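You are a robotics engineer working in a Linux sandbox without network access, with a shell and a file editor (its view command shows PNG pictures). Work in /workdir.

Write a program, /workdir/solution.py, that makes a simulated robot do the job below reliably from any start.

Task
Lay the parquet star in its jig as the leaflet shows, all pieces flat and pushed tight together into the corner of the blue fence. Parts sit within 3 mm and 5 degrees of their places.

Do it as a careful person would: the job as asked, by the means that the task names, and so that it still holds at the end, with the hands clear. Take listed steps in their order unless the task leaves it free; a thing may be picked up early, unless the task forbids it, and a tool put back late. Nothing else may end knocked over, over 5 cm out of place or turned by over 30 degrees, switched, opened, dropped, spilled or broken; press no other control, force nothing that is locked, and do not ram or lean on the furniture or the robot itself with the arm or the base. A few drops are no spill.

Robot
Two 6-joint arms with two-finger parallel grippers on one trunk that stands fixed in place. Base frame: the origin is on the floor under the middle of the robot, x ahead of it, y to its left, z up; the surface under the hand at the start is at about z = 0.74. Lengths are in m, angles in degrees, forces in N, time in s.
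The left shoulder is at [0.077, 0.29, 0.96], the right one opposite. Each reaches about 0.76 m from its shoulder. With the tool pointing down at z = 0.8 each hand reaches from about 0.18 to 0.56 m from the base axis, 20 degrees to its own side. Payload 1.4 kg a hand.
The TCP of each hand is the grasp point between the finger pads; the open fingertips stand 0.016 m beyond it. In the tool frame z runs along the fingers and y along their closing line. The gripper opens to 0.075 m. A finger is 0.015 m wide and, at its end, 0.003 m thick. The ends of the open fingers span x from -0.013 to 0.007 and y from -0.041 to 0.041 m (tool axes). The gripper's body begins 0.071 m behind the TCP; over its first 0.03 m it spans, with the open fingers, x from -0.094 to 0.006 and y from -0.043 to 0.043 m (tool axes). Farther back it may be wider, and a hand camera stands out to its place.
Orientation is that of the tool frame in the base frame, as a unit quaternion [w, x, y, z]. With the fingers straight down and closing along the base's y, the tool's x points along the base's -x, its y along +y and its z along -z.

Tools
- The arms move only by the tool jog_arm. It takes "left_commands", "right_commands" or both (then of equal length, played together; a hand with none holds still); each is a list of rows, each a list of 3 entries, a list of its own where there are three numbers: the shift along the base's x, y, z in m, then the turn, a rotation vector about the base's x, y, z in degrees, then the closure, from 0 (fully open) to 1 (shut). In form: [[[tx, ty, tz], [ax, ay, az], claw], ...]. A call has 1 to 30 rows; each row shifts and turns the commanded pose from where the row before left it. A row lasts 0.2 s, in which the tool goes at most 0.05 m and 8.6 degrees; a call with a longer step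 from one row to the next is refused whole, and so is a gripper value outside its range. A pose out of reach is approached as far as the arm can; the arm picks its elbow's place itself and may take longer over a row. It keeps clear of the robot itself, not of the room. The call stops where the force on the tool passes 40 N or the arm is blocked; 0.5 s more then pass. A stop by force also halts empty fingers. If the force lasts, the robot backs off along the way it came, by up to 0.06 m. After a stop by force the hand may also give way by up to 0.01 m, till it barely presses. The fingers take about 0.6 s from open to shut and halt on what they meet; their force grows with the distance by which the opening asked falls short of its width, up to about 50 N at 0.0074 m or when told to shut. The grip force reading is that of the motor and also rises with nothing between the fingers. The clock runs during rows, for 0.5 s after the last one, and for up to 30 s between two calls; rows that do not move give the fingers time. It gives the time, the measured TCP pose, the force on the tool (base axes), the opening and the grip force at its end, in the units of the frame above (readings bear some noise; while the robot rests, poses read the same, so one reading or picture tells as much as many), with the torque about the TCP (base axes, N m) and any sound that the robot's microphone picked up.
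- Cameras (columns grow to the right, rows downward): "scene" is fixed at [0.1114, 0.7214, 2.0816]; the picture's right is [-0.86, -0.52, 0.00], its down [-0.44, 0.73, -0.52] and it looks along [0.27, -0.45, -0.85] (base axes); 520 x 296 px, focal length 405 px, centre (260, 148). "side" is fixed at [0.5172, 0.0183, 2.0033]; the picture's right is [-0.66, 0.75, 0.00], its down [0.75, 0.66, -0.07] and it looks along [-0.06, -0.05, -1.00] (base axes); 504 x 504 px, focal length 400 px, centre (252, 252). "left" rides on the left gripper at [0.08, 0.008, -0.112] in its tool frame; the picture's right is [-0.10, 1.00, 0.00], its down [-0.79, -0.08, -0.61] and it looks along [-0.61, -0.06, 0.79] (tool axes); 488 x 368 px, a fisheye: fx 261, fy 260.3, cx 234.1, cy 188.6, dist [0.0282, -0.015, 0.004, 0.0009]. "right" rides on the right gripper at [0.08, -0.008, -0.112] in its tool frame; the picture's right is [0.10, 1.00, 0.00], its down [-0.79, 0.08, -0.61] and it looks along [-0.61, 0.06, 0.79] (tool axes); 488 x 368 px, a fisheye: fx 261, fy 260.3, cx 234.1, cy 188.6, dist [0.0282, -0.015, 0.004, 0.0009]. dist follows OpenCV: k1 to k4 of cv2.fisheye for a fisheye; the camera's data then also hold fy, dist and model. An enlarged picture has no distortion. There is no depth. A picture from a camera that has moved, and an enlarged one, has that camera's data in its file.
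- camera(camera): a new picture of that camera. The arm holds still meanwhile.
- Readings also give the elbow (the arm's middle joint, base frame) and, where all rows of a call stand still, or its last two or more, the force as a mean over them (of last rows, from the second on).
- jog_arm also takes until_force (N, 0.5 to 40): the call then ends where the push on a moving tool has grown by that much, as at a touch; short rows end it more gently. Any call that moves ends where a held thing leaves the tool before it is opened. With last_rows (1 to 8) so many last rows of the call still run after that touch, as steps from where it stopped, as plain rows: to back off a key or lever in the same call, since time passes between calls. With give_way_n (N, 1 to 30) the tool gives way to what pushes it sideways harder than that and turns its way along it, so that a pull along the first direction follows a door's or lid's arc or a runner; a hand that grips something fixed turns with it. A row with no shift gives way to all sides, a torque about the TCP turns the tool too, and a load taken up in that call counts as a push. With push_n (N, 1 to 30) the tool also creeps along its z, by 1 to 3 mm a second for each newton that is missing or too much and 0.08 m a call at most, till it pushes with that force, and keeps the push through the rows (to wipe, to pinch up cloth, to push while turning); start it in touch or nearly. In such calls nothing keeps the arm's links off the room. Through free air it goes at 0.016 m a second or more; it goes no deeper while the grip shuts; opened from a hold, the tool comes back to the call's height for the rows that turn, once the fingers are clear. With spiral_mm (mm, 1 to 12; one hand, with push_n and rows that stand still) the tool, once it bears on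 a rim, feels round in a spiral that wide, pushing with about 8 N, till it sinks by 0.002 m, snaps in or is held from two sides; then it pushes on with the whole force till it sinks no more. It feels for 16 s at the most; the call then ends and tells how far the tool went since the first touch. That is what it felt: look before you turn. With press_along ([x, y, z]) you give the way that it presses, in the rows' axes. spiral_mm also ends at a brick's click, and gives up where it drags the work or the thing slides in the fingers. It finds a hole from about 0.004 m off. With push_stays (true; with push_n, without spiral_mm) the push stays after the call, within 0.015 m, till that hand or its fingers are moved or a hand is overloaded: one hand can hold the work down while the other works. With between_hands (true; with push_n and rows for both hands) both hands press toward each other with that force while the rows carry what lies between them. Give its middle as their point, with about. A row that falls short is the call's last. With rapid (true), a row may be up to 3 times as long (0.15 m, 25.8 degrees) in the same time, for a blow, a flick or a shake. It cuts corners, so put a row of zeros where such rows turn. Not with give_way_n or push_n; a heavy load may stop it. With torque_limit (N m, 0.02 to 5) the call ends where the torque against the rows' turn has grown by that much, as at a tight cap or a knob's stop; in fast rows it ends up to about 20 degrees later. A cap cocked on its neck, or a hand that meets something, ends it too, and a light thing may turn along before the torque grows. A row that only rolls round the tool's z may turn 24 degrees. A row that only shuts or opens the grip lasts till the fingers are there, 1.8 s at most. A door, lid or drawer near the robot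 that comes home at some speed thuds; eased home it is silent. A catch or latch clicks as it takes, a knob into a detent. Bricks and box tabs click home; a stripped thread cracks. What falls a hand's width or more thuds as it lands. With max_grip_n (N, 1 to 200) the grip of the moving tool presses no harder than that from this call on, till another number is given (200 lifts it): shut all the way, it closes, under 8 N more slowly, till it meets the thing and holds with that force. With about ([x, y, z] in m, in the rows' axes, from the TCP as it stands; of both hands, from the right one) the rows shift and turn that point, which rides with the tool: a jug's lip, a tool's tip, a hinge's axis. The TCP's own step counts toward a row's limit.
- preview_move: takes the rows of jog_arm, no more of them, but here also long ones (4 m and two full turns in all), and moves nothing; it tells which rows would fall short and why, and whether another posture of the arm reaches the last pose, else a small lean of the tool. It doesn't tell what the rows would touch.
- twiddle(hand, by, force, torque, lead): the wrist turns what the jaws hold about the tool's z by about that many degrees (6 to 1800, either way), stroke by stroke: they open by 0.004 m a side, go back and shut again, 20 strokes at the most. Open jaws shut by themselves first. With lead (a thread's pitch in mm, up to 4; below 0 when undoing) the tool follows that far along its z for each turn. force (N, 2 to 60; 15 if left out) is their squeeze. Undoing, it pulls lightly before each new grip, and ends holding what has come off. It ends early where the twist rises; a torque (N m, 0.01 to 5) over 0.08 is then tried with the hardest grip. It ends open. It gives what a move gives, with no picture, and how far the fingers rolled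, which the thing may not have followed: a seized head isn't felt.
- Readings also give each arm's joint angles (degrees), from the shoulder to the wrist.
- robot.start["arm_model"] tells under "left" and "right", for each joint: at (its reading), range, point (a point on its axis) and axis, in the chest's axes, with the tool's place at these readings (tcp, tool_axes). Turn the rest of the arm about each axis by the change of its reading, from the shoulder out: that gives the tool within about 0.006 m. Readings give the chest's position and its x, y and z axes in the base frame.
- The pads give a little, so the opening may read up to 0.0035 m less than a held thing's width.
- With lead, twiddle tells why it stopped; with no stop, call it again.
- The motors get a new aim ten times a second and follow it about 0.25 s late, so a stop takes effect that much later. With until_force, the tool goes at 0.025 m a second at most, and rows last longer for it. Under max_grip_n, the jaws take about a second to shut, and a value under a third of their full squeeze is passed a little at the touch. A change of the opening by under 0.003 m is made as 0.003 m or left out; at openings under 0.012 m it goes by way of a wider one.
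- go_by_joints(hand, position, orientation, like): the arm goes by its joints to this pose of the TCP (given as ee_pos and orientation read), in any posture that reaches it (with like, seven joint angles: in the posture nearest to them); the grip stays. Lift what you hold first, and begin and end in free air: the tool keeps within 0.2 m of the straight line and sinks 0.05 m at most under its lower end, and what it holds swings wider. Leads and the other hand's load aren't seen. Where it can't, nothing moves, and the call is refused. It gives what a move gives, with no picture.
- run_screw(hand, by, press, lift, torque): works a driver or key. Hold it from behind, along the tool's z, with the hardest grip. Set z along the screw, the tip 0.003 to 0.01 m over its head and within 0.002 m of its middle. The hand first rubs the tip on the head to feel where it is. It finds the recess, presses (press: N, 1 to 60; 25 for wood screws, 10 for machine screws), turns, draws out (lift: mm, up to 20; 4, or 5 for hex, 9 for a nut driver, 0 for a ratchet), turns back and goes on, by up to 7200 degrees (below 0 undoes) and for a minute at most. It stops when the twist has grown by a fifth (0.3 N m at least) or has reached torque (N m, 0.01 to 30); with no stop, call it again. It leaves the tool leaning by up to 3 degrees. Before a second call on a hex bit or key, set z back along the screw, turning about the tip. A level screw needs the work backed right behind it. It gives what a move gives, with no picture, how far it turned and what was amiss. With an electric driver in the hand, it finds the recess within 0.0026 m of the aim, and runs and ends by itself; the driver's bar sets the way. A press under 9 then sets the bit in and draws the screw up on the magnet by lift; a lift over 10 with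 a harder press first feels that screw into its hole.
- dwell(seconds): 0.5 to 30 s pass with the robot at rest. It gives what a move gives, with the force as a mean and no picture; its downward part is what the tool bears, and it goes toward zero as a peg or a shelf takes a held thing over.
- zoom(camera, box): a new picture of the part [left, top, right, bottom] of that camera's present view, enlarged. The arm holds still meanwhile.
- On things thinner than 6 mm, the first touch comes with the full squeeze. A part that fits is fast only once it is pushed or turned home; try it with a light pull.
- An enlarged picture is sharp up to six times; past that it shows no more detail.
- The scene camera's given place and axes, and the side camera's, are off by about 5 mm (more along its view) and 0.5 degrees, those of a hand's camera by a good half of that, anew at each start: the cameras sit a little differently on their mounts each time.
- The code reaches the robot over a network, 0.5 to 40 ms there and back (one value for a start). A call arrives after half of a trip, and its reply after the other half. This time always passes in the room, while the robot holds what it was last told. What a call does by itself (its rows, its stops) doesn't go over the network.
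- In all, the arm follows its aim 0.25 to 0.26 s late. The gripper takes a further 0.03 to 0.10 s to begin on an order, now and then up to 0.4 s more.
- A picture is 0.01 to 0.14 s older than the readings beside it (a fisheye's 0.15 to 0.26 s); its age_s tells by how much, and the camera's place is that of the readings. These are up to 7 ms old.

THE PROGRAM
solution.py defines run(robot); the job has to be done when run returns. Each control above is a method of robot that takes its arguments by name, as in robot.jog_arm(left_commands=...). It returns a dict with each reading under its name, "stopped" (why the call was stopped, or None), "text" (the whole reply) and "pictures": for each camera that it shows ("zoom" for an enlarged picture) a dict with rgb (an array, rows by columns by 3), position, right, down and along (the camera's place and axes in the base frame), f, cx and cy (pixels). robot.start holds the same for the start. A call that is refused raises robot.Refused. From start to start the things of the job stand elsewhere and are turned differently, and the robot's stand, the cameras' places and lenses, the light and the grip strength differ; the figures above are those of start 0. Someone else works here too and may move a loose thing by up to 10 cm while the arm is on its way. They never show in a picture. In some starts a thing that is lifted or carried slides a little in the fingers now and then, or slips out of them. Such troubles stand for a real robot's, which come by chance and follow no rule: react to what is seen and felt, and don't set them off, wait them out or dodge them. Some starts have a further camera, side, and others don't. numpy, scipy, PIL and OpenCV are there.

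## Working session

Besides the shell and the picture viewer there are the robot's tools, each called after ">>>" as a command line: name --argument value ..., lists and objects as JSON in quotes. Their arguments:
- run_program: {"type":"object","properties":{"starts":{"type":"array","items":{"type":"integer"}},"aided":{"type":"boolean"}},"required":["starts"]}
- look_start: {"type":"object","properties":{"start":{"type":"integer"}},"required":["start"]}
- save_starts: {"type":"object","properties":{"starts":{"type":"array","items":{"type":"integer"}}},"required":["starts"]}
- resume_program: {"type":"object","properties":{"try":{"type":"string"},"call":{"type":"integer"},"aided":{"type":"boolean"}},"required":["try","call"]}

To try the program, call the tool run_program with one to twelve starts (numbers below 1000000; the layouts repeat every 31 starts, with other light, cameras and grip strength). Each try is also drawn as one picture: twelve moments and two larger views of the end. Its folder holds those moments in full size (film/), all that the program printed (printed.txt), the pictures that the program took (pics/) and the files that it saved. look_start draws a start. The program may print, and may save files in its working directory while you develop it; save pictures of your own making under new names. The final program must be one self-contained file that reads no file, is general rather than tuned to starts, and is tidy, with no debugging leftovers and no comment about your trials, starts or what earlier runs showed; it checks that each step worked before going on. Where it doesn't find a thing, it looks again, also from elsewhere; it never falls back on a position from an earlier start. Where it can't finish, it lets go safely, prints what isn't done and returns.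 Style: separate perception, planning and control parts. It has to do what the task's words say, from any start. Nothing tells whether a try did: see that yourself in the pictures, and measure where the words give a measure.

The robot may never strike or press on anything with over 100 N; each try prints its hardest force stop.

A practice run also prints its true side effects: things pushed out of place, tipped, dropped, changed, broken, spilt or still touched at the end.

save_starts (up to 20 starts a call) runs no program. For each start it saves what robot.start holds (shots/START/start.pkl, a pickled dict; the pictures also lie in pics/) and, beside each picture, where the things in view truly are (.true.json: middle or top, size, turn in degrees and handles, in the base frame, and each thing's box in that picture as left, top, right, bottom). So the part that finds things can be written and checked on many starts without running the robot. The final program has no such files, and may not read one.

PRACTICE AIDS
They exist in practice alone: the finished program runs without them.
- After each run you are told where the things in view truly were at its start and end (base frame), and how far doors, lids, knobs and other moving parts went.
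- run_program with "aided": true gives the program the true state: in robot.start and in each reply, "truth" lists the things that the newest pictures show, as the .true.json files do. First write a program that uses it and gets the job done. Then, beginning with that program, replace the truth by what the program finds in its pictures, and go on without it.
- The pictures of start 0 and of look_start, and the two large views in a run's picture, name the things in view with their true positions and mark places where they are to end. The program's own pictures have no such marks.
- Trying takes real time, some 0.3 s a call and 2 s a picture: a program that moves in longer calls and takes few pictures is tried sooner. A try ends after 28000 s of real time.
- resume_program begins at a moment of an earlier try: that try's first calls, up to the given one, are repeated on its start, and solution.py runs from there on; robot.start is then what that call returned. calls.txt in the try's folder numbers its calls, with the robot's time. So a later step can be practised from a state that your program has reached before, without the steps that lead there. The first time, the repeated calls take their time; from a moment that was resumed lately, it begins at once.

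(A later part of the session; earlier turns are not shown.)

>>> run_program --starts '[300,301,302,303,304,305,306,307,308,309,310,311]'

```text
start 300: the program ran to its end; ended at 2320 s after 832 calls; force stops 0; side effects: none; picture: runs/069_start300/film.png
truly, at the start (base frame, m): maple diamond middle [0.274, 0.151, 0.749], turned -77.0 degrees; walnut diamond middle [0.317, -0.17, 0.749], turned -82.0 degrees; maple diamond middle [0.462, 0.33, 0.749], turned 2.0 degrees; walnut diamond middle [0.39, -0.185, 0.749], turned -85.0 degrees; maple diamond middle [0.287, -0.386, 0.749], turned 145.0 degrees; walnut diamond middle [0.289, 0.39, 0.749], turned 108.0 degrees; maple diamond middle [0.39, -0.328, 0.749], turned -92.0 degrees; walnut diamond middle [0.42, 0.433, 0.749], turned 33.0 degrees; oak square middle [0.416, 0.256, 0.749], turned -101.0 degrees; cherry triangle middle [0.306, 0.533, 0.749], turned 77.0 degrees; ash border strip middle [0.558, 0.367, 0.749], turned -90.0 degrees; oak square middle [0.466, -0.242, 0.749], turned 104.0 degrees; cherry triangle middle [0.396, -0.475, 0.749], turned 73.0 degrees; ash border strip middle [0.557, -0.301, 0.749], turned -86.0 degrees; oak square middle [0.323, 0.261, 0.749], turned -128.0 degrees; cherry triangle middle [0.631, 0.346, 0.749], turned -86.0 degrees
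truly, at the end (base frame, m): maple diamond middle [0.424, 0.032, 0.761], turned -158.0 degrees; walnut diamond middle [0.425, 0.071, 0.761], turned -22.0 degrees; maple diamond middle [0.518, 0.071, 0.761], turned 23.0 degrees; walnut diamond middle [0.518, 0.032, 0.761], turned -23.0 degrees; maple diamond middle [0.491, 0.005, 0.761], turned -68.0 degrees; walnut diamond middle [0.452, 0.005, 0.761], turned 67.0 degrees; maple diamond middle [0.452, 0.098, 0.761], turned -67.0 degrees; walnut diamond middle [0.491, 0.098, 0.761], turned -112.0 degrees; oak square middle [0.537, 0.117, 0.761], turned -180.0 degrees; cherry triangle middle [0.545, 0.051, 0.761], turned 90.0 degrees; ash border strip middle [0.578, 0.051, 0.761], turned 90.0 degrees; oak square middle [0.537, -0.016, 0.761], turned 90.0 degrees; cherry triangle middle [0.471, 0.125, 0.761], turned -180.0 degrees; ash border strip middle [0.471, 0.158, 0.761], turned -180.0 degrees; oak square middle [0.406, 0.117, 0.761], turned 90.0 degrees; cherry triangle middle [0.397, 0.052, 0.761], turned -90.0 degrees
The parquet star is laid.

start 301: the program ran to its end; ended at 2116 s after 782 calls; force stops 0; side effects: none; picture: runs/069_start301/film.png
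truly, at the start (base frame, m): maple diamond middle [0.249, 0.123, 0.749], turned -130.0 degrees; walnut diamond middle [0.25, -0.32, 0.749], turned 60.0 degrees; maple diamond middle [0.371, 0.107, 0.749], turned 176.0 degrees; walnut diamond middle [0.25, -0.195, 0.749], turned -71.0 degrees; maple diamond middle [0.274, -0.466, 0.749], turned 36.0 degrees; walnut diamond middle [0.243, 0.251, 0.749], turned -142.0 degrees; maple diamond middle [0.498, -0.591, 0.749], turned -161.0 degrees; walnut diamond middle [0.359, 0.229, 0.749], turned -101.0 degrees; oak square middle [0.409, 0.392, 0.749], turned -7.0 degrees; cherry triangle middle [0.787, 0.162, 0.749], turned -84.0 degrees; ash border strip middle [0.515, 0.205, 0.749], turned -90.0 degrees; oak square middle [0.411, -0.46, 0.749], turned 121.0 degrees; cherry triangle middle [0.662, -0.472, 0.749], turned -91.0 degrees; ash border strip middle [0.513, -0.408, 0.749], turned -84.0 degrees; oak square middle [0.446, 0.2, 0.749], turned 53.0 degrees; cherry triangle middle [0.316, 0.372, 0.749], turned 176.0 degrees
truly, at the end (base frame, m): maple diamond middle [0.374, -0.118, 0.761], turned -159.0 degrees; walnut diamond middle [0.468, -0.118, 0.761], turned -23.0 degrees; maple diamond middle [0.468, -0.079, 0.761], turned -157.0 degrees; walnut diamond middle [0.402, -0.146, 0.761], turned 67.0 degrees; maple diamond middle [0.441, -0.145, 0.761], turned -68.0 degrees; walnut diamond middle [0.375, -0.079, 0.761], turned 158.0 degrees; maple diamond middle [0.402, -0.052, 0.761], turned 113.0 degrees; walnut diamond middle [0.441, -0.052, 0.761], turned -112.0 degrees; oak square middle [0.355, -0.164, 0.761], turned 179.0 degrees; cherry triangle middle [0.347, -0.098, 0.761], turned -90.0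 degrees; ash border strip middle [0.421, 0.008, 0.761], turned 180.0 degrees; oak square middle [0.487, -0.164, 0.761], turned 90.0 degrees; cherry triangle middle [0.421, -0.173, 0.761], turned -1.0 degrees; ash border strip middle [0.528, -0.099, 0.761], turned 90.0 degrees; oak square middle [0.356, -0.033, 0.761], turned 0.0 degrees; cherry triangle middle [0.421, -0.025, 0.761], turned -180.0 degrees
The parquet star is laid.

start 302: the program ran to its end; ended at 1913 s after 681 calls; force stops 0; side effects: none; picture: runs/069_start302/film.png
truly, at the start (base frame, m): maple diamond middle [0.26, 0.254, 0.749], turned 65.0 degrees; walnut diamond middle [0.297, -0.157, 0.749], turned 169.0 degrees; maple diamond middle [0.374, 0.285, 0.749], turned -156.0 degrees; walnut diamond middle [0.405, -0.174, 0.749], turned -100.0 degrees; maple diamond middle [0.291, -0.395, 0.749], turned 51.0 degrees; walnut diamond middle [0.314, 0.408, 0.749], turned -88.0 degrees; maple diamond middle [0.388, -0.323, 0.749], turned -89.0 degrees; walnut diamond middle [0.431, 0.418, 0.749], turned -56.0 degrees; oak square middle [0.483, 0.284, 0.749], turned 84.0 degrees; cherry triangle middle [0.711, 0.354, 0.749], turned 171.0 degrees; ash border strip middle [0.563, 0.332, 0.749], turned -95.0 degrees; oak square middle [0.487, -0.161, 0.749], turned -90.0 degrees; cherry triangle middle [0.765, -0.221, 0.749], turned -158.0 degrees; ash border strip middle [0.562, -0.256, 0.749], turned -83.0 degrees; oak square middle [0.591, 0.572, 0.749], turned 105.0 degrees; cherry triangle middle [0.442, 0.582, 0.749], turned 70.0 degrees
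truly, at the end (base frame, m): maple diamond middle [0.425, 0.032, 0.761], turned 22.0 degrees; walnut diamond middle [0.452, 0.005, 0.761], turned -113.0 degrees; maple diamond middle [0.452, 0.098, 0.761], turned 112.0 degrees; walnut diamond middle [0.518, 0.032, 0.761], turned 157.0 degrees; maple diamond middle [0.491, 0.005, 0.761], turned -68.0 degrees; walnut diamond middle [0.425, 0.071, 0.761], turned -23.0 degrees; maple diamond middle [0.518, 0.071, 0.761], turned 22.0 degrees; walnut diamond middle [0.491, 0.098, 0.761], turned -112.0 degrees; oak square middle [0.537, 0.117, 0.761], turned 90.0 degrees; cherry triangle middle [0.471, 0.125, 0.761], turned 180.0 degrees; ash border strip middle [0.578, 0.051, 0.761], turned 90.0 degrees; oak square middle [0.537, -0.015, 0.761], turned -90.0 degrees; cherry triangle middle [0.398, 0.051, 0.761], turned -90.0 degrees; ash border strip middle [0.471, -0.057, 0.761], turned 0.0 degrees; oak square middle [0.405, -0.014, 0.761], turned 0.0 degrees; cherry triangle middle [0.472, -0.023, 0.761], turned 0.0 degrees
The parquet star is laid.

start 303: the program ran to its end; ended at 2013 s after 734 calls; force stops 0; side effects: none; picture: runs/069_start303/film.png
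truly, at the start (base frame, m): maple diamond middle [0.351, 0.291, 0.749], turned 83.0 degrees; walnut diamond middle [0.325, -0.042, 0.749], turned -85.0 degrees; maple diamond middle [0.419, 0.292, 0.749], turned -93.0 degrees; walnut diamond middle [0.461, -0.162, 0.749], turned 69.0 degrees; maple diamond middle [0.42, -0.315, 0.749], turned 152.0 degrees; walnut diamond middle [0.364, 0.405, 0.749], turned 5.0 degrees; maple diamond middle [0.538, -0.25, 0.749], turned 90.0 degrees; walnut diamond middle [0.505, 0.468, 0.749], turned -7.0 degrees; oak square middle [0.397, 0.56, 0.749], turned -85.0 degrees; cherry triangle middle [0.508, 0.305, 0.749], turned 50.0 degrees; ash border strip middle [0.618, 0.364, 0.749], turned -91.0 degrees; oak square middle [0.378, -0.159, 0.749], turned -95.0 degrees; cherry triangle middle [0.535, -0.487, 0.749], turned -173.0 degrees; ash border strip middle [0.627, -0.277, 0.749], turned -89.0 degrees; oak square middle [0.787, 0.39, 0.749], turned -159.0 degrees; cherry triangle middle [0.61, 0.547, 0.749], turned -153.0 degrees
truly, at the end (base frame, m): maple diamond middle [0.502, 0.098, 0.761], turned 113.0 degrees; walnut diamond middle [0.475, 0.071, 0.761], turned -22.0 degrees; maple diamond middle [0.568, 0.071, 0.761], turned -157.0 degrees; walnut diamond middle [0.568, 0.032, 0.761], turned -22.0 degrees; maple diamond middle [0.475, 0.032, 0.761], turned -157.0 degrees; walnut diamond middle [0.502, 0.005, 0.761], turned -112.0 degrees; maple diamond middle [0.541, 0.005, 0.761], turned 113.0 degrees; walnut diamond middle [0.541, 0.098, 0.761], turned 68.0 degrees; oak square middle [0.587, 0.117, 0.761], turned -180.0 degrees; cherry triangle middle [0.521, -0.022, 0.761], turned 0.0 degrees; ash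 border strip middle [0.628, 0.051, 0.761], turned 90.0 degrees; oak square middle [0.587, -0.014, 0.761], turned -180.0 degrees; cherry triangle middle [0.447, 0.052, 0.761], turned -88.0 degrees; ash border strip middle [0.521, 0.158, 0.761], turned -180.0 degrees; oak square middle [0.456, -0.015, 0.761], turned -180.0 degrees; cherry triangle middle [0.595, 0.051, 0.761], turned 90.0 degrees
The parquet star is laid.

start 304: the program ran to its end; ended at 2175 s after 788 calls; force stops 0; side effects: none; picture: runs/069_start304/film.png
truly, at the start (base frame, m): maple diamond middle [0.312, 0.198, 0.749], turned -114.0 degrees; walnut diamond middle [0.28, -0.256, 0.749], turned 142.0 degrees; maple diamond middle [0.424, 0.477, 0.749], turned 111.0 degrees; walnut diamond middle [0.386, -0.28, 0.749], turned -87.0 degrees; maple diamond middle [0.358, -0.406, 0.749], turned -161.0 degrees; walnut diamond middle [0.326, 0.338, 0.749], turned -20.0 degrees; maple diamond middle [0.552, -0.547, 0.749], turned 11.0 degrees; walnut diamond middle [0.772, 0.271, 0.749], turned 66.0 degrees; oak square middle [0.413, 0.157, 0.749], turned 87.0 degrees; cherry triangle middle [0.441, 0.308, 0.749], turned -103.0 degrees; ash border strip middle [0.548, 0.235, 0.749], turned -78.0 degrees; oak square middle [0.706, -0.35, 0.749], turned 170.0 degrees; cherry triangle middle [0.471, -0.459, 0.749], turned -177.0 degrees; ash border strip middle [0.578, -0.369, 0.749], turned -89.0 degrees; oak square middle [0.311, 0.46, 0.749], turned -87.0 degrees; cherry triangle middle [0.651, 0.433, 0.749], turned -137.0 degrees
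truly, at the end (base frame, m): maple diamond middle [0.491, -0.096, 0.761], turned 112.0 degrees; walnut diamond middle [0.518, -0.068, 0.761], turned 157.0 degrees; maple diamond middle [0.452, -0.002, 0.761], turned 113.0 degrees; walnut diamond middle [0.491, -0.002, 0.761], turned -112.0 degrees; maple diamond middle [0.518, -0.029, 0.761], turned -158.0 degrees; walnut diamond middle [0.424, -0.029, 0.761], turned -22.0 degrees; maple diamond middle [0.424, -0.068, 0.761], turned 22.0 degrees; walnut diamond middle [0.452, -0.095, 0.761], turned -113.0 degrees; oak square middle [0.537, 0.017, 0.761], turned -180.0 degrees; cherry triangle middle [0.471, 0.025, 0.761], turned -180.0 degrees; ash border strip middle [0.471, 0.058, 0.761], turned 180.0 degrees; oak square middle [0.405, -0.115, 0.761], turned -90.0 degrees; cherry triangle middle [0.397, -0.049, 0.761], turned -90.0 degrees; ash border strip middle [0.578, -0.049, 0.761], turned 90.0 degrees; oak square middle [0.405, 0.017, 0.761], turned 90.0 degrees; cherry triangle middle [0.545, -0.049, 0.761], turned 90.0 degrees
The parquet star is laid.

start 305: the program ran to its end; ended at 1938 s after 717 calls; force stops 0; side effects: none; picture: runs/069_start305/film.png
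truly, at the start (base frame, m): maple diamond middle [0.333, 0.02, 0.749], turned -123.0 degrees; walnut diamond middle [0.382, -0.238, 0.749], turned -168.0 degrees; maple diamond middle [0.446, 0.22, 0.749], turned -88.0 degrees; walnut diamond middle [0.34, -0.342, 0.749], turned -46.0 degrees; maple diamond middle [0.329, -0.148, 0.749], turned 27.0 degrees; walnut diamond middle [0.345, 0.376, 0.749], turned -100.0 degrees; maple diamond middle [0.429, -0.376, 0.749], turned -89.0 degrees; walnut diamond middle [0.422, 0.39, 0.749], turned -95.0 degrees; oak square middle [0.531, 0.449, 0.749], turned -43.0 degrees; cherry triangle middle [0.357, 0.237, 0.749], turned 151.0 degrees; ash border strip middle [0.613, 0.316, 0.749], turned -86.0 degrees; oak square middle [0.529, -0.204, 0.749], turned -74.0 degrees; cherry triangle middle [0.388, -0.534, 0.749], turned 112.0 degrees; ash border strip middle [0.615, -0.305, 0.749], turned -90.0 degrees; oak square middle [0.528, 0.19, 0.749], turned 60.0 degrees; cherry triangle middle [0.531, 0.303, 0.749], turned -128.0 degrees
truly, at the end (base frame, m): maple diamond middle [0.502, 0.048, 0.761], turned -68.0 degrees; walnut diamond middle [0.568, -0.018, 0.761], turned 157.0 degrees; maple diamond middle [0.568, 0.021, 0.761], turned -157.0 degrees; walnut diamond middle [0.502, -0.045, 0.761], turned 67.0 degrees; maple diamond middle [0.474, -0.018, 0.761], turned 22.0 degrees; walnut diamond middle [0.475, 0.021, 0.761], turned -22.0 degrees; maple diamond middle [0.541, -0.045, 0.761], turned -68.0 degrees; walnut diamond middle [0.541, 0.048, 0.761], turned -112.0 degrees; oak square middle [0.587, 0.067, 0.761], turned -90.0 degrees; cherry triangle middle [0.521, 0.075, 0.761], turned -180.0 degrees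; ash border strip middle [0.628, 0.001, 0.761], turned 90.0 degrees; oak square middle [0.587, -0.065, 0.761], turned -90.0 degrees; cherry triangle middle [0.521, -0.073, 0.761], turned -1.0 degrees; ash border strip middle [0.521, 0.108, 0.761], turned 180.0 degrees; oak square middle [0.456, 0.067, 0.761], turned -90.0 degrees; cherry triangle middle [0.595, 0.001, 0.761], turned 90.0 degrees
The parquet star is laid.

start 306: the program ran to its end; ended at 2614 s after 972 calls; force stops 0; side effects: none; picture: runs/069_start306/film.png
truly, at the start (base frame, m): maple diamond middle [0.345, 0.096, 0.749], turned -14.0 degrees; walnut diamond middle [0.336, -0.178, 0.749], turned 104.0 degrees; maple diamond middle [0.458, 0.112, 0.749], turned -83.0 degrees; walnut diamond middle [0.383, -0.344, 0.749], turned -171.0 degrees; maple diamond middle [0.35, -0.445, 0.749], turned 70.0 degrees; walnut diamond middle [0.326, 0.207, 0.749], turned 154.0 degrees; maple diamond middle [0.473, -0.55, 0.749], turned -165.0 degrees; walnut diamond middle [0.794, 0.231, 0.749], turned 144.0 degrees; oak square middle [0.544, 0.081, 0.749], turned -68.0 degrees; cherry triangle middle [0.627, 0.371, 0.749], turned -81.0 degrees; ash border strip middle [0.432, 0.373, 0.749], turned 95.0 degrees; oak square middle [0.692, -0.183, 0.749], turned 174.0 degrees; cherry triangle middle [0.512, -0.451, 0.749], turned -179.0 degrees; ash border strip middle [0.614, -0.395, 0.749], turned -97.0 degrees; oak square middle [0.34, 0.011, 0.749], turned -176.0 degrees; cherry triangle middle [0.52, 0.308, 0.749], turned 53.0 degrees
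truly, at the end (base frame, m): maple diamond middle [0.541, -0.145, 0.761], turned -68.0 degrees; walnut diamond middle [0.541, -0.052, 0.761], turned 68.0 degrees; maple diamond middle [0.475, -0.118, 0.761], turned -158.0 degrees; walnut diamond middle [0.568, -0.118, 0.761], turned 157.0 degrees; maple diamond middle [0.502, -0.052, 0.761], turned 113.0 degrees; walnut diamond middle [0.475, -0.079, 0.761], turned 157.0 degrees; maple diamond middle [0.568, -0.079, 0.761], turned -158.0 degrees; walnut diamond middle [0.502, -0.146, 0.761], turned 67.0 degrees; oak square middle [0.456, -0.033, 0.761], turned -90.0 degrees; cherry triangle middle [0.522, -0.173, 0.761], turned 0.0 degrees; ash border strip middle [0.628, -0.099, 0.761], turned 90.0 degrees; oak square middle [0.455, -0.164, 0.761], turned 179.0 degrees; cherry triangle middle [0.595, -0.099, 0.761], turned 90.0 degrees; ash border strip middle [0.521, 0.008, 0.761], turned 180.0 degrees; oak square middle [0.587, -0.164, 0.761], turned 90.0 degrees; cherry triangle middle [0.521, -0.025, 0.761], turned 180.0 degrees
The parquet star is laid.

start 307: the program ran to its end; ended at 2369 s after 854 calls; force stops 0; side effects: none; picture: runs/069_start307/film.png
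truly, at the start (base frame, m): maple diamond middle [0.282, 0.204, 0.749], turned -114.0 degrees; walnut diamond middle [0.261, 0.048, 0.749], turned 63.0 degrees; maple diamond middle [0.394, 0.281, 0.749], turned -81.0 degrees; walnut diamond middle [0.289, -0.306, 0.749], turned -78.0 degrees; maple diamond middle [0.355, -0.414, 0.749], turned -16.0 degrees; walnut diamond middle [0.293, 0.36, 0.749], turned 79.0 degrees; maple diamond middle [0.49, -0.504, 0.749], turned 1.0 degrees; walnut diamond middle [0.471, 0.354, 0.749], turned -89.0 degrees; oak square middle [0.469, 0.242, 0.749], turned -98.0 degrees; cherry triangle middle [0.318, 0.508, 0.749], turned -25.0 degrees; ash border strip middle [0.541, 0.33, 0.749], turned -89.0 degrees; oak square middle [0.477, -0.203, 0.749], turned -81.0 degrees; cherry triangle middle [0.474, -0.411, 0.749], turned -168.0 degrees; ash border strip middle [0.561, -0.289, 0.749], turned -93.0 degrees; oak square middle [0.698, 0.277, 0.749], turned -163.0 degrees; cherry triangle middle [0.404, 0.515, 0.749], turned 102.0 degrees
truly, at the end (base frame, m): maple diamond middle [0.425, -0.018, 0.761], turned -158.0 degrees; walnut diamond middle [0.452, -0.045, 0.761], turned 67.0 degrees; maple diamond middle [0.452, 0.048, 0.761], turned -67.0 degrees; walnut diamond middle [0.518, -0.018, 0.761], turned -23.0 degrees; maple diamond middle [0.491, -0.045, 0.761], turned 112.0 degrees; walnut diamond middle [0.425, 0.021, 0.761], turned -22.0 degrees; maple diamond middle [0.518, 0.021, 0.761], turned 22.0 degrees; walnut diamond middle [0.491, 0.048, 0.761], turned -112.0 degrees; oak square middle [0.537, 0.067, 0.761], turned -90.0 degrees; cherry triangle middle [0.397, 0.001, 0.761], turned -90.0 degrees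; ash border strip middle [0.578, 0.001, 0.761], turned 90.0 degrees; oak square middle [0.537, -0.064, 0.761], turned -90.0 degrees; cherry triangle middle [0.472, -0.073, 0.761], turned -1.0 degrees; ash border strip middle [0.471, 0.108, 0.761], turned -180.0 degrees; oak square middle [0.405, -0.065, 0.761], turned 90.0 degrees; cherry triangle middle [0.545, 0.001, 0.761], turned 90.0 degrees
The parquet star is laid.

start 308: the program ran to its end; ended at 2115 s after 756 calls; force stops 0; side effects: none; picture: runs/069_start308/film.png
truly, at the start (base frame, m): maple diamond middle [0.301, -0.042, 0.749], turned 117.0 degrees; walnut diamond middle [0.286, -0.214, 0.749], turned -91.0 degrees; maple diamond middle [0.426, 0.234, 0.749], turned 1.0 degrees; walnut diamond middle [0.363, -0.179, 0.749], turned -97.0 degrees; maple diamond middle [0.322, -0.403, 0.749], turned 86.0 degrees; walnut diamond middle [0.311, 0.274, 0.749], turned 134.0 degrees; maple diamond middle [0.41, -0.352, 0.749], turned -79.0 degrees; walnut diamond middle [0.393, 0.436, 0.749], turned -119.0 degrees; oak square middle [0.77, 0.357, 0.749], turned 35.0 degrees; cherry triangle middle [0.512, 0.462, 0.749], turned -86.0 degrees; ash border strip middle [0.57, 0.377, 0.749], turned -89.0 degrees; oak square middle [0.469, -0.183, 0.749], turned -97.0 degrees; cherry triangle middle [0.481, -0.48, 0.749], turned 160.0 degrees; ash border strip middle [0.554, -0.287, 0.749], turned -86.0 degrees; oak square middle [0.496, 0.367, 0.749], turned -150.0 degrees; cherry triangle middle [0.406, 0.548, 0.749], turned 3.0 degrees
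truly, at the end (base frame, m): maple diamond middle [0.424, 0.032, 0.761], turned -157.0 degrees; walnut diamond middle [0.452, 0.004, 0.761], turned -112.0 degrees; maple diamond middle [0.452, 0.098, 0.761], turned -68.0 degrees; walnut diamond middle [0.518, 0.032, 0.761], turned 157.0 degrees; maple diamond middle [0.491, 0.005, 0.761], turned 112.0 degrees; walnut diamond middle [0.425, 0.071, 0.761], turned 157.0 degrees; maple diamond middle [0.518, 0.071, 0.761], turned 22.0 degrees; walnut diamond middle [0.491, 0.098, 0.761], turned 68.0 degrees; oak square middle [0.406, -0.015, 0.761], turned -89.0 degrees; cherry triangle middle [0.545, 0.051, 0.761], turned 90.0 degrees; ash border strip middle [0.578, 0.051, 0.761], turned 90.0 degrees; oak square middle [0.537, -0.014, 0.761], turned 180.0 degrees; cherry triangle middle [0.471, 0.125, 0.761], turned 180.0 degrees; ash border strip middle [0.471, 0.158, 0.761], turned 180.0 degrees; oak square middle [0.537, 0.117, 0.761], turned 90.0 degrees; cherry triangle middle [0.397, 0.052, 0.761], turned -90.0 degrees
The parquet star is laid.

start 309: the program ran to its end; ended at 1876 s after 676 calls; force stops 0; side effects: none; picture: runs/069_start309/film.png
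truly, at the start (base frame, m): maple diamond middle [0.305, 0.219, 0.749], turned -89.0 degrees; walnut diamond middle [0.292, -0.213, 0.749], turned -74.0 degrees; maple diamond middle [0.431, 0.232, 0.749], turned -61.0 degrees; walnut diamond middle [0.398, -0.495, 0.749], turned -81.0 degrees; maple diamond middle [0.275, -0.427, 0.749], turned 94.0 degrees; walnut diamond middle [0.306, 0.377, 0.749], turned 95.0 degrees; maple diamond middle [0.357, -0.328, 0.749], turned -178.0 degrees; walnut diamond middle [0.378, 0.382, 0.749], turned -79.0 degrees; oak square middle [0.704, 0.301, 0.749], turned 129.0 degrees; cherry triangle middle [0.475, 0.365, 0.749], turned 3.0 degrees; ash border strip middle [0.563, 0.296, 0.749], turned -97.0 degrees; oak square middle [0.411, -0.195, 0.749], turned -54.0 degrees; cherry triangle middle [0.743, -0.274, 0.749], turned -33.0 degrees; ash border strip middle [0.556, -0.418, 0.749], turned 87.0 degrees; oak square middle [0.358, 0.504, 0.749], turned 147.0 degrees; cherry triangle middle [0.569, 0.512, 0.749], turned -151.0 degrees
truly, at the end (base frame, m): maple diamond middle [0.452, 0.048, 0.761], turned -67.0 degrees; walnut diamond middle [0.452, -0.045, 0.761], turned -113.0 degrees; maple diamond middle [0.518, 0.021, 0.761], turned 22.0 degrees; walnut diamond middle [0.518, -0.018, 0.761], turned -23.0 degrees; maple diamond middle [0.424, -0.018, 0.761], turned -158.0 degrees; walnut diamond middle [0.425, 0.021, 0.761], turned 158.0 degrees; maple diamond middle [0.491, -0.045, 0.761], turned 112.0 degrees; walnut diamond middle [0.491, 0.048, 0.761], turned -112.0 degrees; oak square middle [0.406, -0.064, 0.761], turned 0.0 degrees; cherry triangle middle [0.471, -0.072, 0.761], turned 0.0 degrees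; ash border strip middle [0.578, 0.0, 0.761], turned 90.0 degrees; oak square middle [0.405, 0.067, 0.761], turned 90.0 degrees; cherry triangle middle [0.397, 0.001, 0.761], turned -91.0 degrees; ash border strip middle [0.471, 0.108, 0.761], turned 180.0 degrees; oak square middle [0.537, 0.067, 0.761], turned 180.0 degrees; cherry triangle middle [0.545, 0.001, 0.761], turned 90.0 degrees
The parquet star is laid.

start 310: the program ran to its end; ended at 2185 s after 788 calls; force stops 0; side effects: none; picture: runs/069_start310/film.png
truly, at the start (base frame, m): maple diamond middle [0.348, 0.192, 0.749], turned -89.0 degrees; walnut diamond middle [0.294, -0.284, 0.749], turned -91.0 degrees; maple diamond middle [0.3, -0.109, 0.749], turned -67.0 degrees; walnut diamond middle [0.452, -0.273, 0.749], turned -81.0 degrees; maple diamond middle [0.326, -0.421, 0.749], turned -84.0 degrees; walnut diamond middle [0.294, 0.362, 0.749], turned -44.0 degrees; maple diamond middle [0.39, -0.42, 0.749], turned -92.0 degrees; walnut diamond middle [0.405, 0.343, 0.749], turned -89.0 degrees; oak square middle [0.423, 0.159, 0.749], turned -91.0 degrees; cherry triangle middle [0.48, 0.324, 0.749], turned 0.0 degrees; ash border strip middle [0.551, 0.271, 0.749], turned -90.0 degrees; oak square middle [0.571, -0.252, 0.749], turned -137.0 degrees; cherry triangle middle [0.477, -0.382, 0.749], turned -25.0 degrees; ash border strip middle [0.562, -0.43, 0.749], turned 91.0 degrees; oak square middle [0.467, 0.24, 0.749], turned -103.0 degrees; cherry triangle middle [0.509, 0.457, 0.749], turned -157.0 degrees
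truly, at the end (base frame, m): maple diamond middle [0.452, -0.002, 0.761], turned -68.0 degrees; walnut diamond middle [0.518, -0.068, 0.761], turned -23.0 degrees; maple diamond middle [0.425, -0.068, 0.761], turned 22.0 degrees; walnut diamond middle [0.491, -0.002, 0.761], turned -112.0 degrees; maple diamond middle [0.491, -0.095, 0.761], turned -68.0 degrees; walnut diamond middle [0.452, -0.095, 0.761], turned -113.0 degrees; maple diamond middle [0.518, -0.029, 0.761], turned 22.0 degrees; walnut diamond middle [0.425, -0.03, 0.761], turned -23.0 degrees; oak square middle [0.537, -0.115, 0.761], turned 180.0 degrees; cherry triangle middle [0.471, -0.123, 0.761], turned 0.0 degrees; ash border strip middle [0.471, 0.058, 0.761], turned 180.0 degrees; oak square middle [0.406, -0.115, 0.761], turned -90.0 degrees; cherry triangle middle [0.545, -0.049, 0.761], turned 90.0 degrees; ash border strip middle [0.578, -0.049, 0.761], turned 90.0 degrees; oak square middle [0.406, 0.017, 0.761], turned 180.0 degrees; cherry triangle middle [0.471, 0.025, 0.761], turned -180.0 degrees
The parquet star is laid.

start 311: the program ran to its end; ended at 2639 s after 956 calls; force stops 0; side effects: none; picture: runs/069_start311/film.png
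truly, at the start (base frame, m): maple diamond middle [0.317, 0.29, 0.749], turned -104.0 degrees; walnut diamond middle [0.305, -0.194, 0.749], turned -91.0 degrees; maple diamond middle [0.403, 0.281, 0.749], turned 80.0 degrees; walnut diamond middle [0.365, -0.196, 0.749], turned -88.0 degrees; maple diamond middle [0.383, -0.417, 0.749], turned -70.0 degrees; walnut diamond middle [0.308, 0.413, 0.749], turned -91.0 degrees; maple diamond middle [0.725, -0.295, 0.749], turned -51.0 degrees; walnut diamond middle [0.405, 0.464, 0.749], turned 91.0 degrees; oak square middle [0.275, 0.091, 0.749], turned -18.0 degrees; cherry triangle middle [0.68, 0.377, 0.749], turned 75.0 degrees; ash border strip middle [0.554, 0.336, 0.749], turned -98.0 degrees; oak square middle [0.305, -0.302, 0.749], turned 22.0 degrees; cherry triangle middle [0.467, -0.115, 0.749], turned -45.0 degrees; ash border strip middle [0.558, -0.244, 0.749], turned 94.0 degrees; oak square middle [0.475, 0.383, 0.749], turned -102.0 degrees; cherry triangle middle [0.405, 0.58, 0.749], turned 131.0 degrees
truly, at the end (base frame, m): maple diamond middle [0.452, 0.098, 0.761], turned -68.0 degrees; walnut diamond middle [0.452, 0.005, 0.761], turned -112.0 degrees; maple diamond middle [0.518, 0.071, 0.761], turned -158.0 degrees; walnut diamond middle [0.424, 0.071, 0.761], turned -22.0 degrees; maple diamond middle [0.491, 0.005, 0.761], turned -68.0 degrees; walnut diamond middle [0.518, 0.032, 0.761], turned 157.0 degrees; maple diamond middle [0.424, 0.032, 0.761], turned 23.0 degrees; walnut diamond middle [0.491, 0.098, 0.761], turned -113.0 degrees; oak square middle [0.406, -0.015, 0.761], turned 91.0 degrees; cherry triangle middle [0.397, 0.051, 0.761], turned -90.0 degrees; ash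 border strip middle [0.578, 0.051, 0.761], turned 90.0 degrees; oak square middle [0.405, 0.117, 0.761], turned -180.0 degrees; cherry triangle middle [0.473, -0.024, 0.761], turned -1.0 degrees; ash border strip middle [0.471, 0.158, 0.761], turned 180.0 degrees; oak square middle [0.537, 0.117, 0.761], turned 180.0 degrees; cherry triangle middle [0.545, 0.051, 0.761], turned 90.0 degrees
The parquet star is laid.
```

```bash
cd /workdir/dev; ls ../runs/069_start300 ../runs/069_start300/film; cat corners.py | head -60; cat ends.py | head -40
```

```text
../runs/069_start300:
calls.txt
film
film.png
pics
printed.txt
solution.py

../runs/069_start300/film:
00_0s.png
01_59s.png
02_129s.png
03_202s.png
04_328s.png
05_517s.png
06_804s.png
07_1053s.png
08_1302s.png
09_1528s.png
10_1893s.png
11_2320s.png
# mosaic of the last four enlarged hand pictures (the review's corners) of each run
import sys,glob,json,cv2,numpy as np
rows=[]
for d in sys.argv[1:]:
    fs=[f for f in sorted(glob.glob(d+'/pics/*_zoom.json'),key=lambda f:int(f.split('/')[-1].split('_')[0])) if json.load(open(f))['position'][2]<1.4][-4:]
    ims=[cv2.resize(cv2.imread(f[:-4]+'png'),(488,488)) for f in fs]
    ims=[np.clip(i.astype(np.float32)*95/np.median(i),0,255).astype(np.uint8) for i in ims]
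    row=np.hstack(ims); cv2.putText(row,d.rstrip('/').split('/')[-1],(5,20),0,.7,(0,255,255),2); rows.append(row)
cv2.imwrite('/tmp/a.png',np.vstack(rows))
# first and last film frame of runs, side by side
import sys,glob,cv2,numpy as np
ims=[]
for d in sys.argv[1:]:
    f=sorted(glob.glob(d+'/film/*.png')); a,b=cv2.imread(f[0]),cv2.imread(f[-1]); h,w=a.shape[:2]
    c=lambda i: cv2.resize(i[:, w//4:w*9//10],(260,int(260*h/(w*9//10-w//4))),interpolation=cv2.INTER_AREA)
    im=np.hstack([c(a),c(b)]); cv2.putText(im,d.split('/')[-1],(3,14),0,.5,(0,255,255),1); ims.append(np.pad(im,((2,2),(3,3),(0,0))))
while len(ims)%3: ims.append(ims[0]*0)
cv2.imwrite('/tmp/b.png',np.vstack([np.hstack(ims[i:i+3]) for i in range(0,len(ims),3)]))
```

```bash
cd /workdir/dev; python ends.py ../runs/069_*; python corners.py ../runs/069_start30[0-3]; cp /tmp/a.png /tmp/a1.png;  python corners.py ../runs/069_start30[4-7]; cp /tmp/a.png /tmp/a2.png; python corners.py ../runs/069_start30[89] ../runs/069_start31[01]; cp /tmp/a.png /tmp/a3.png
```

```text
(no output)
```

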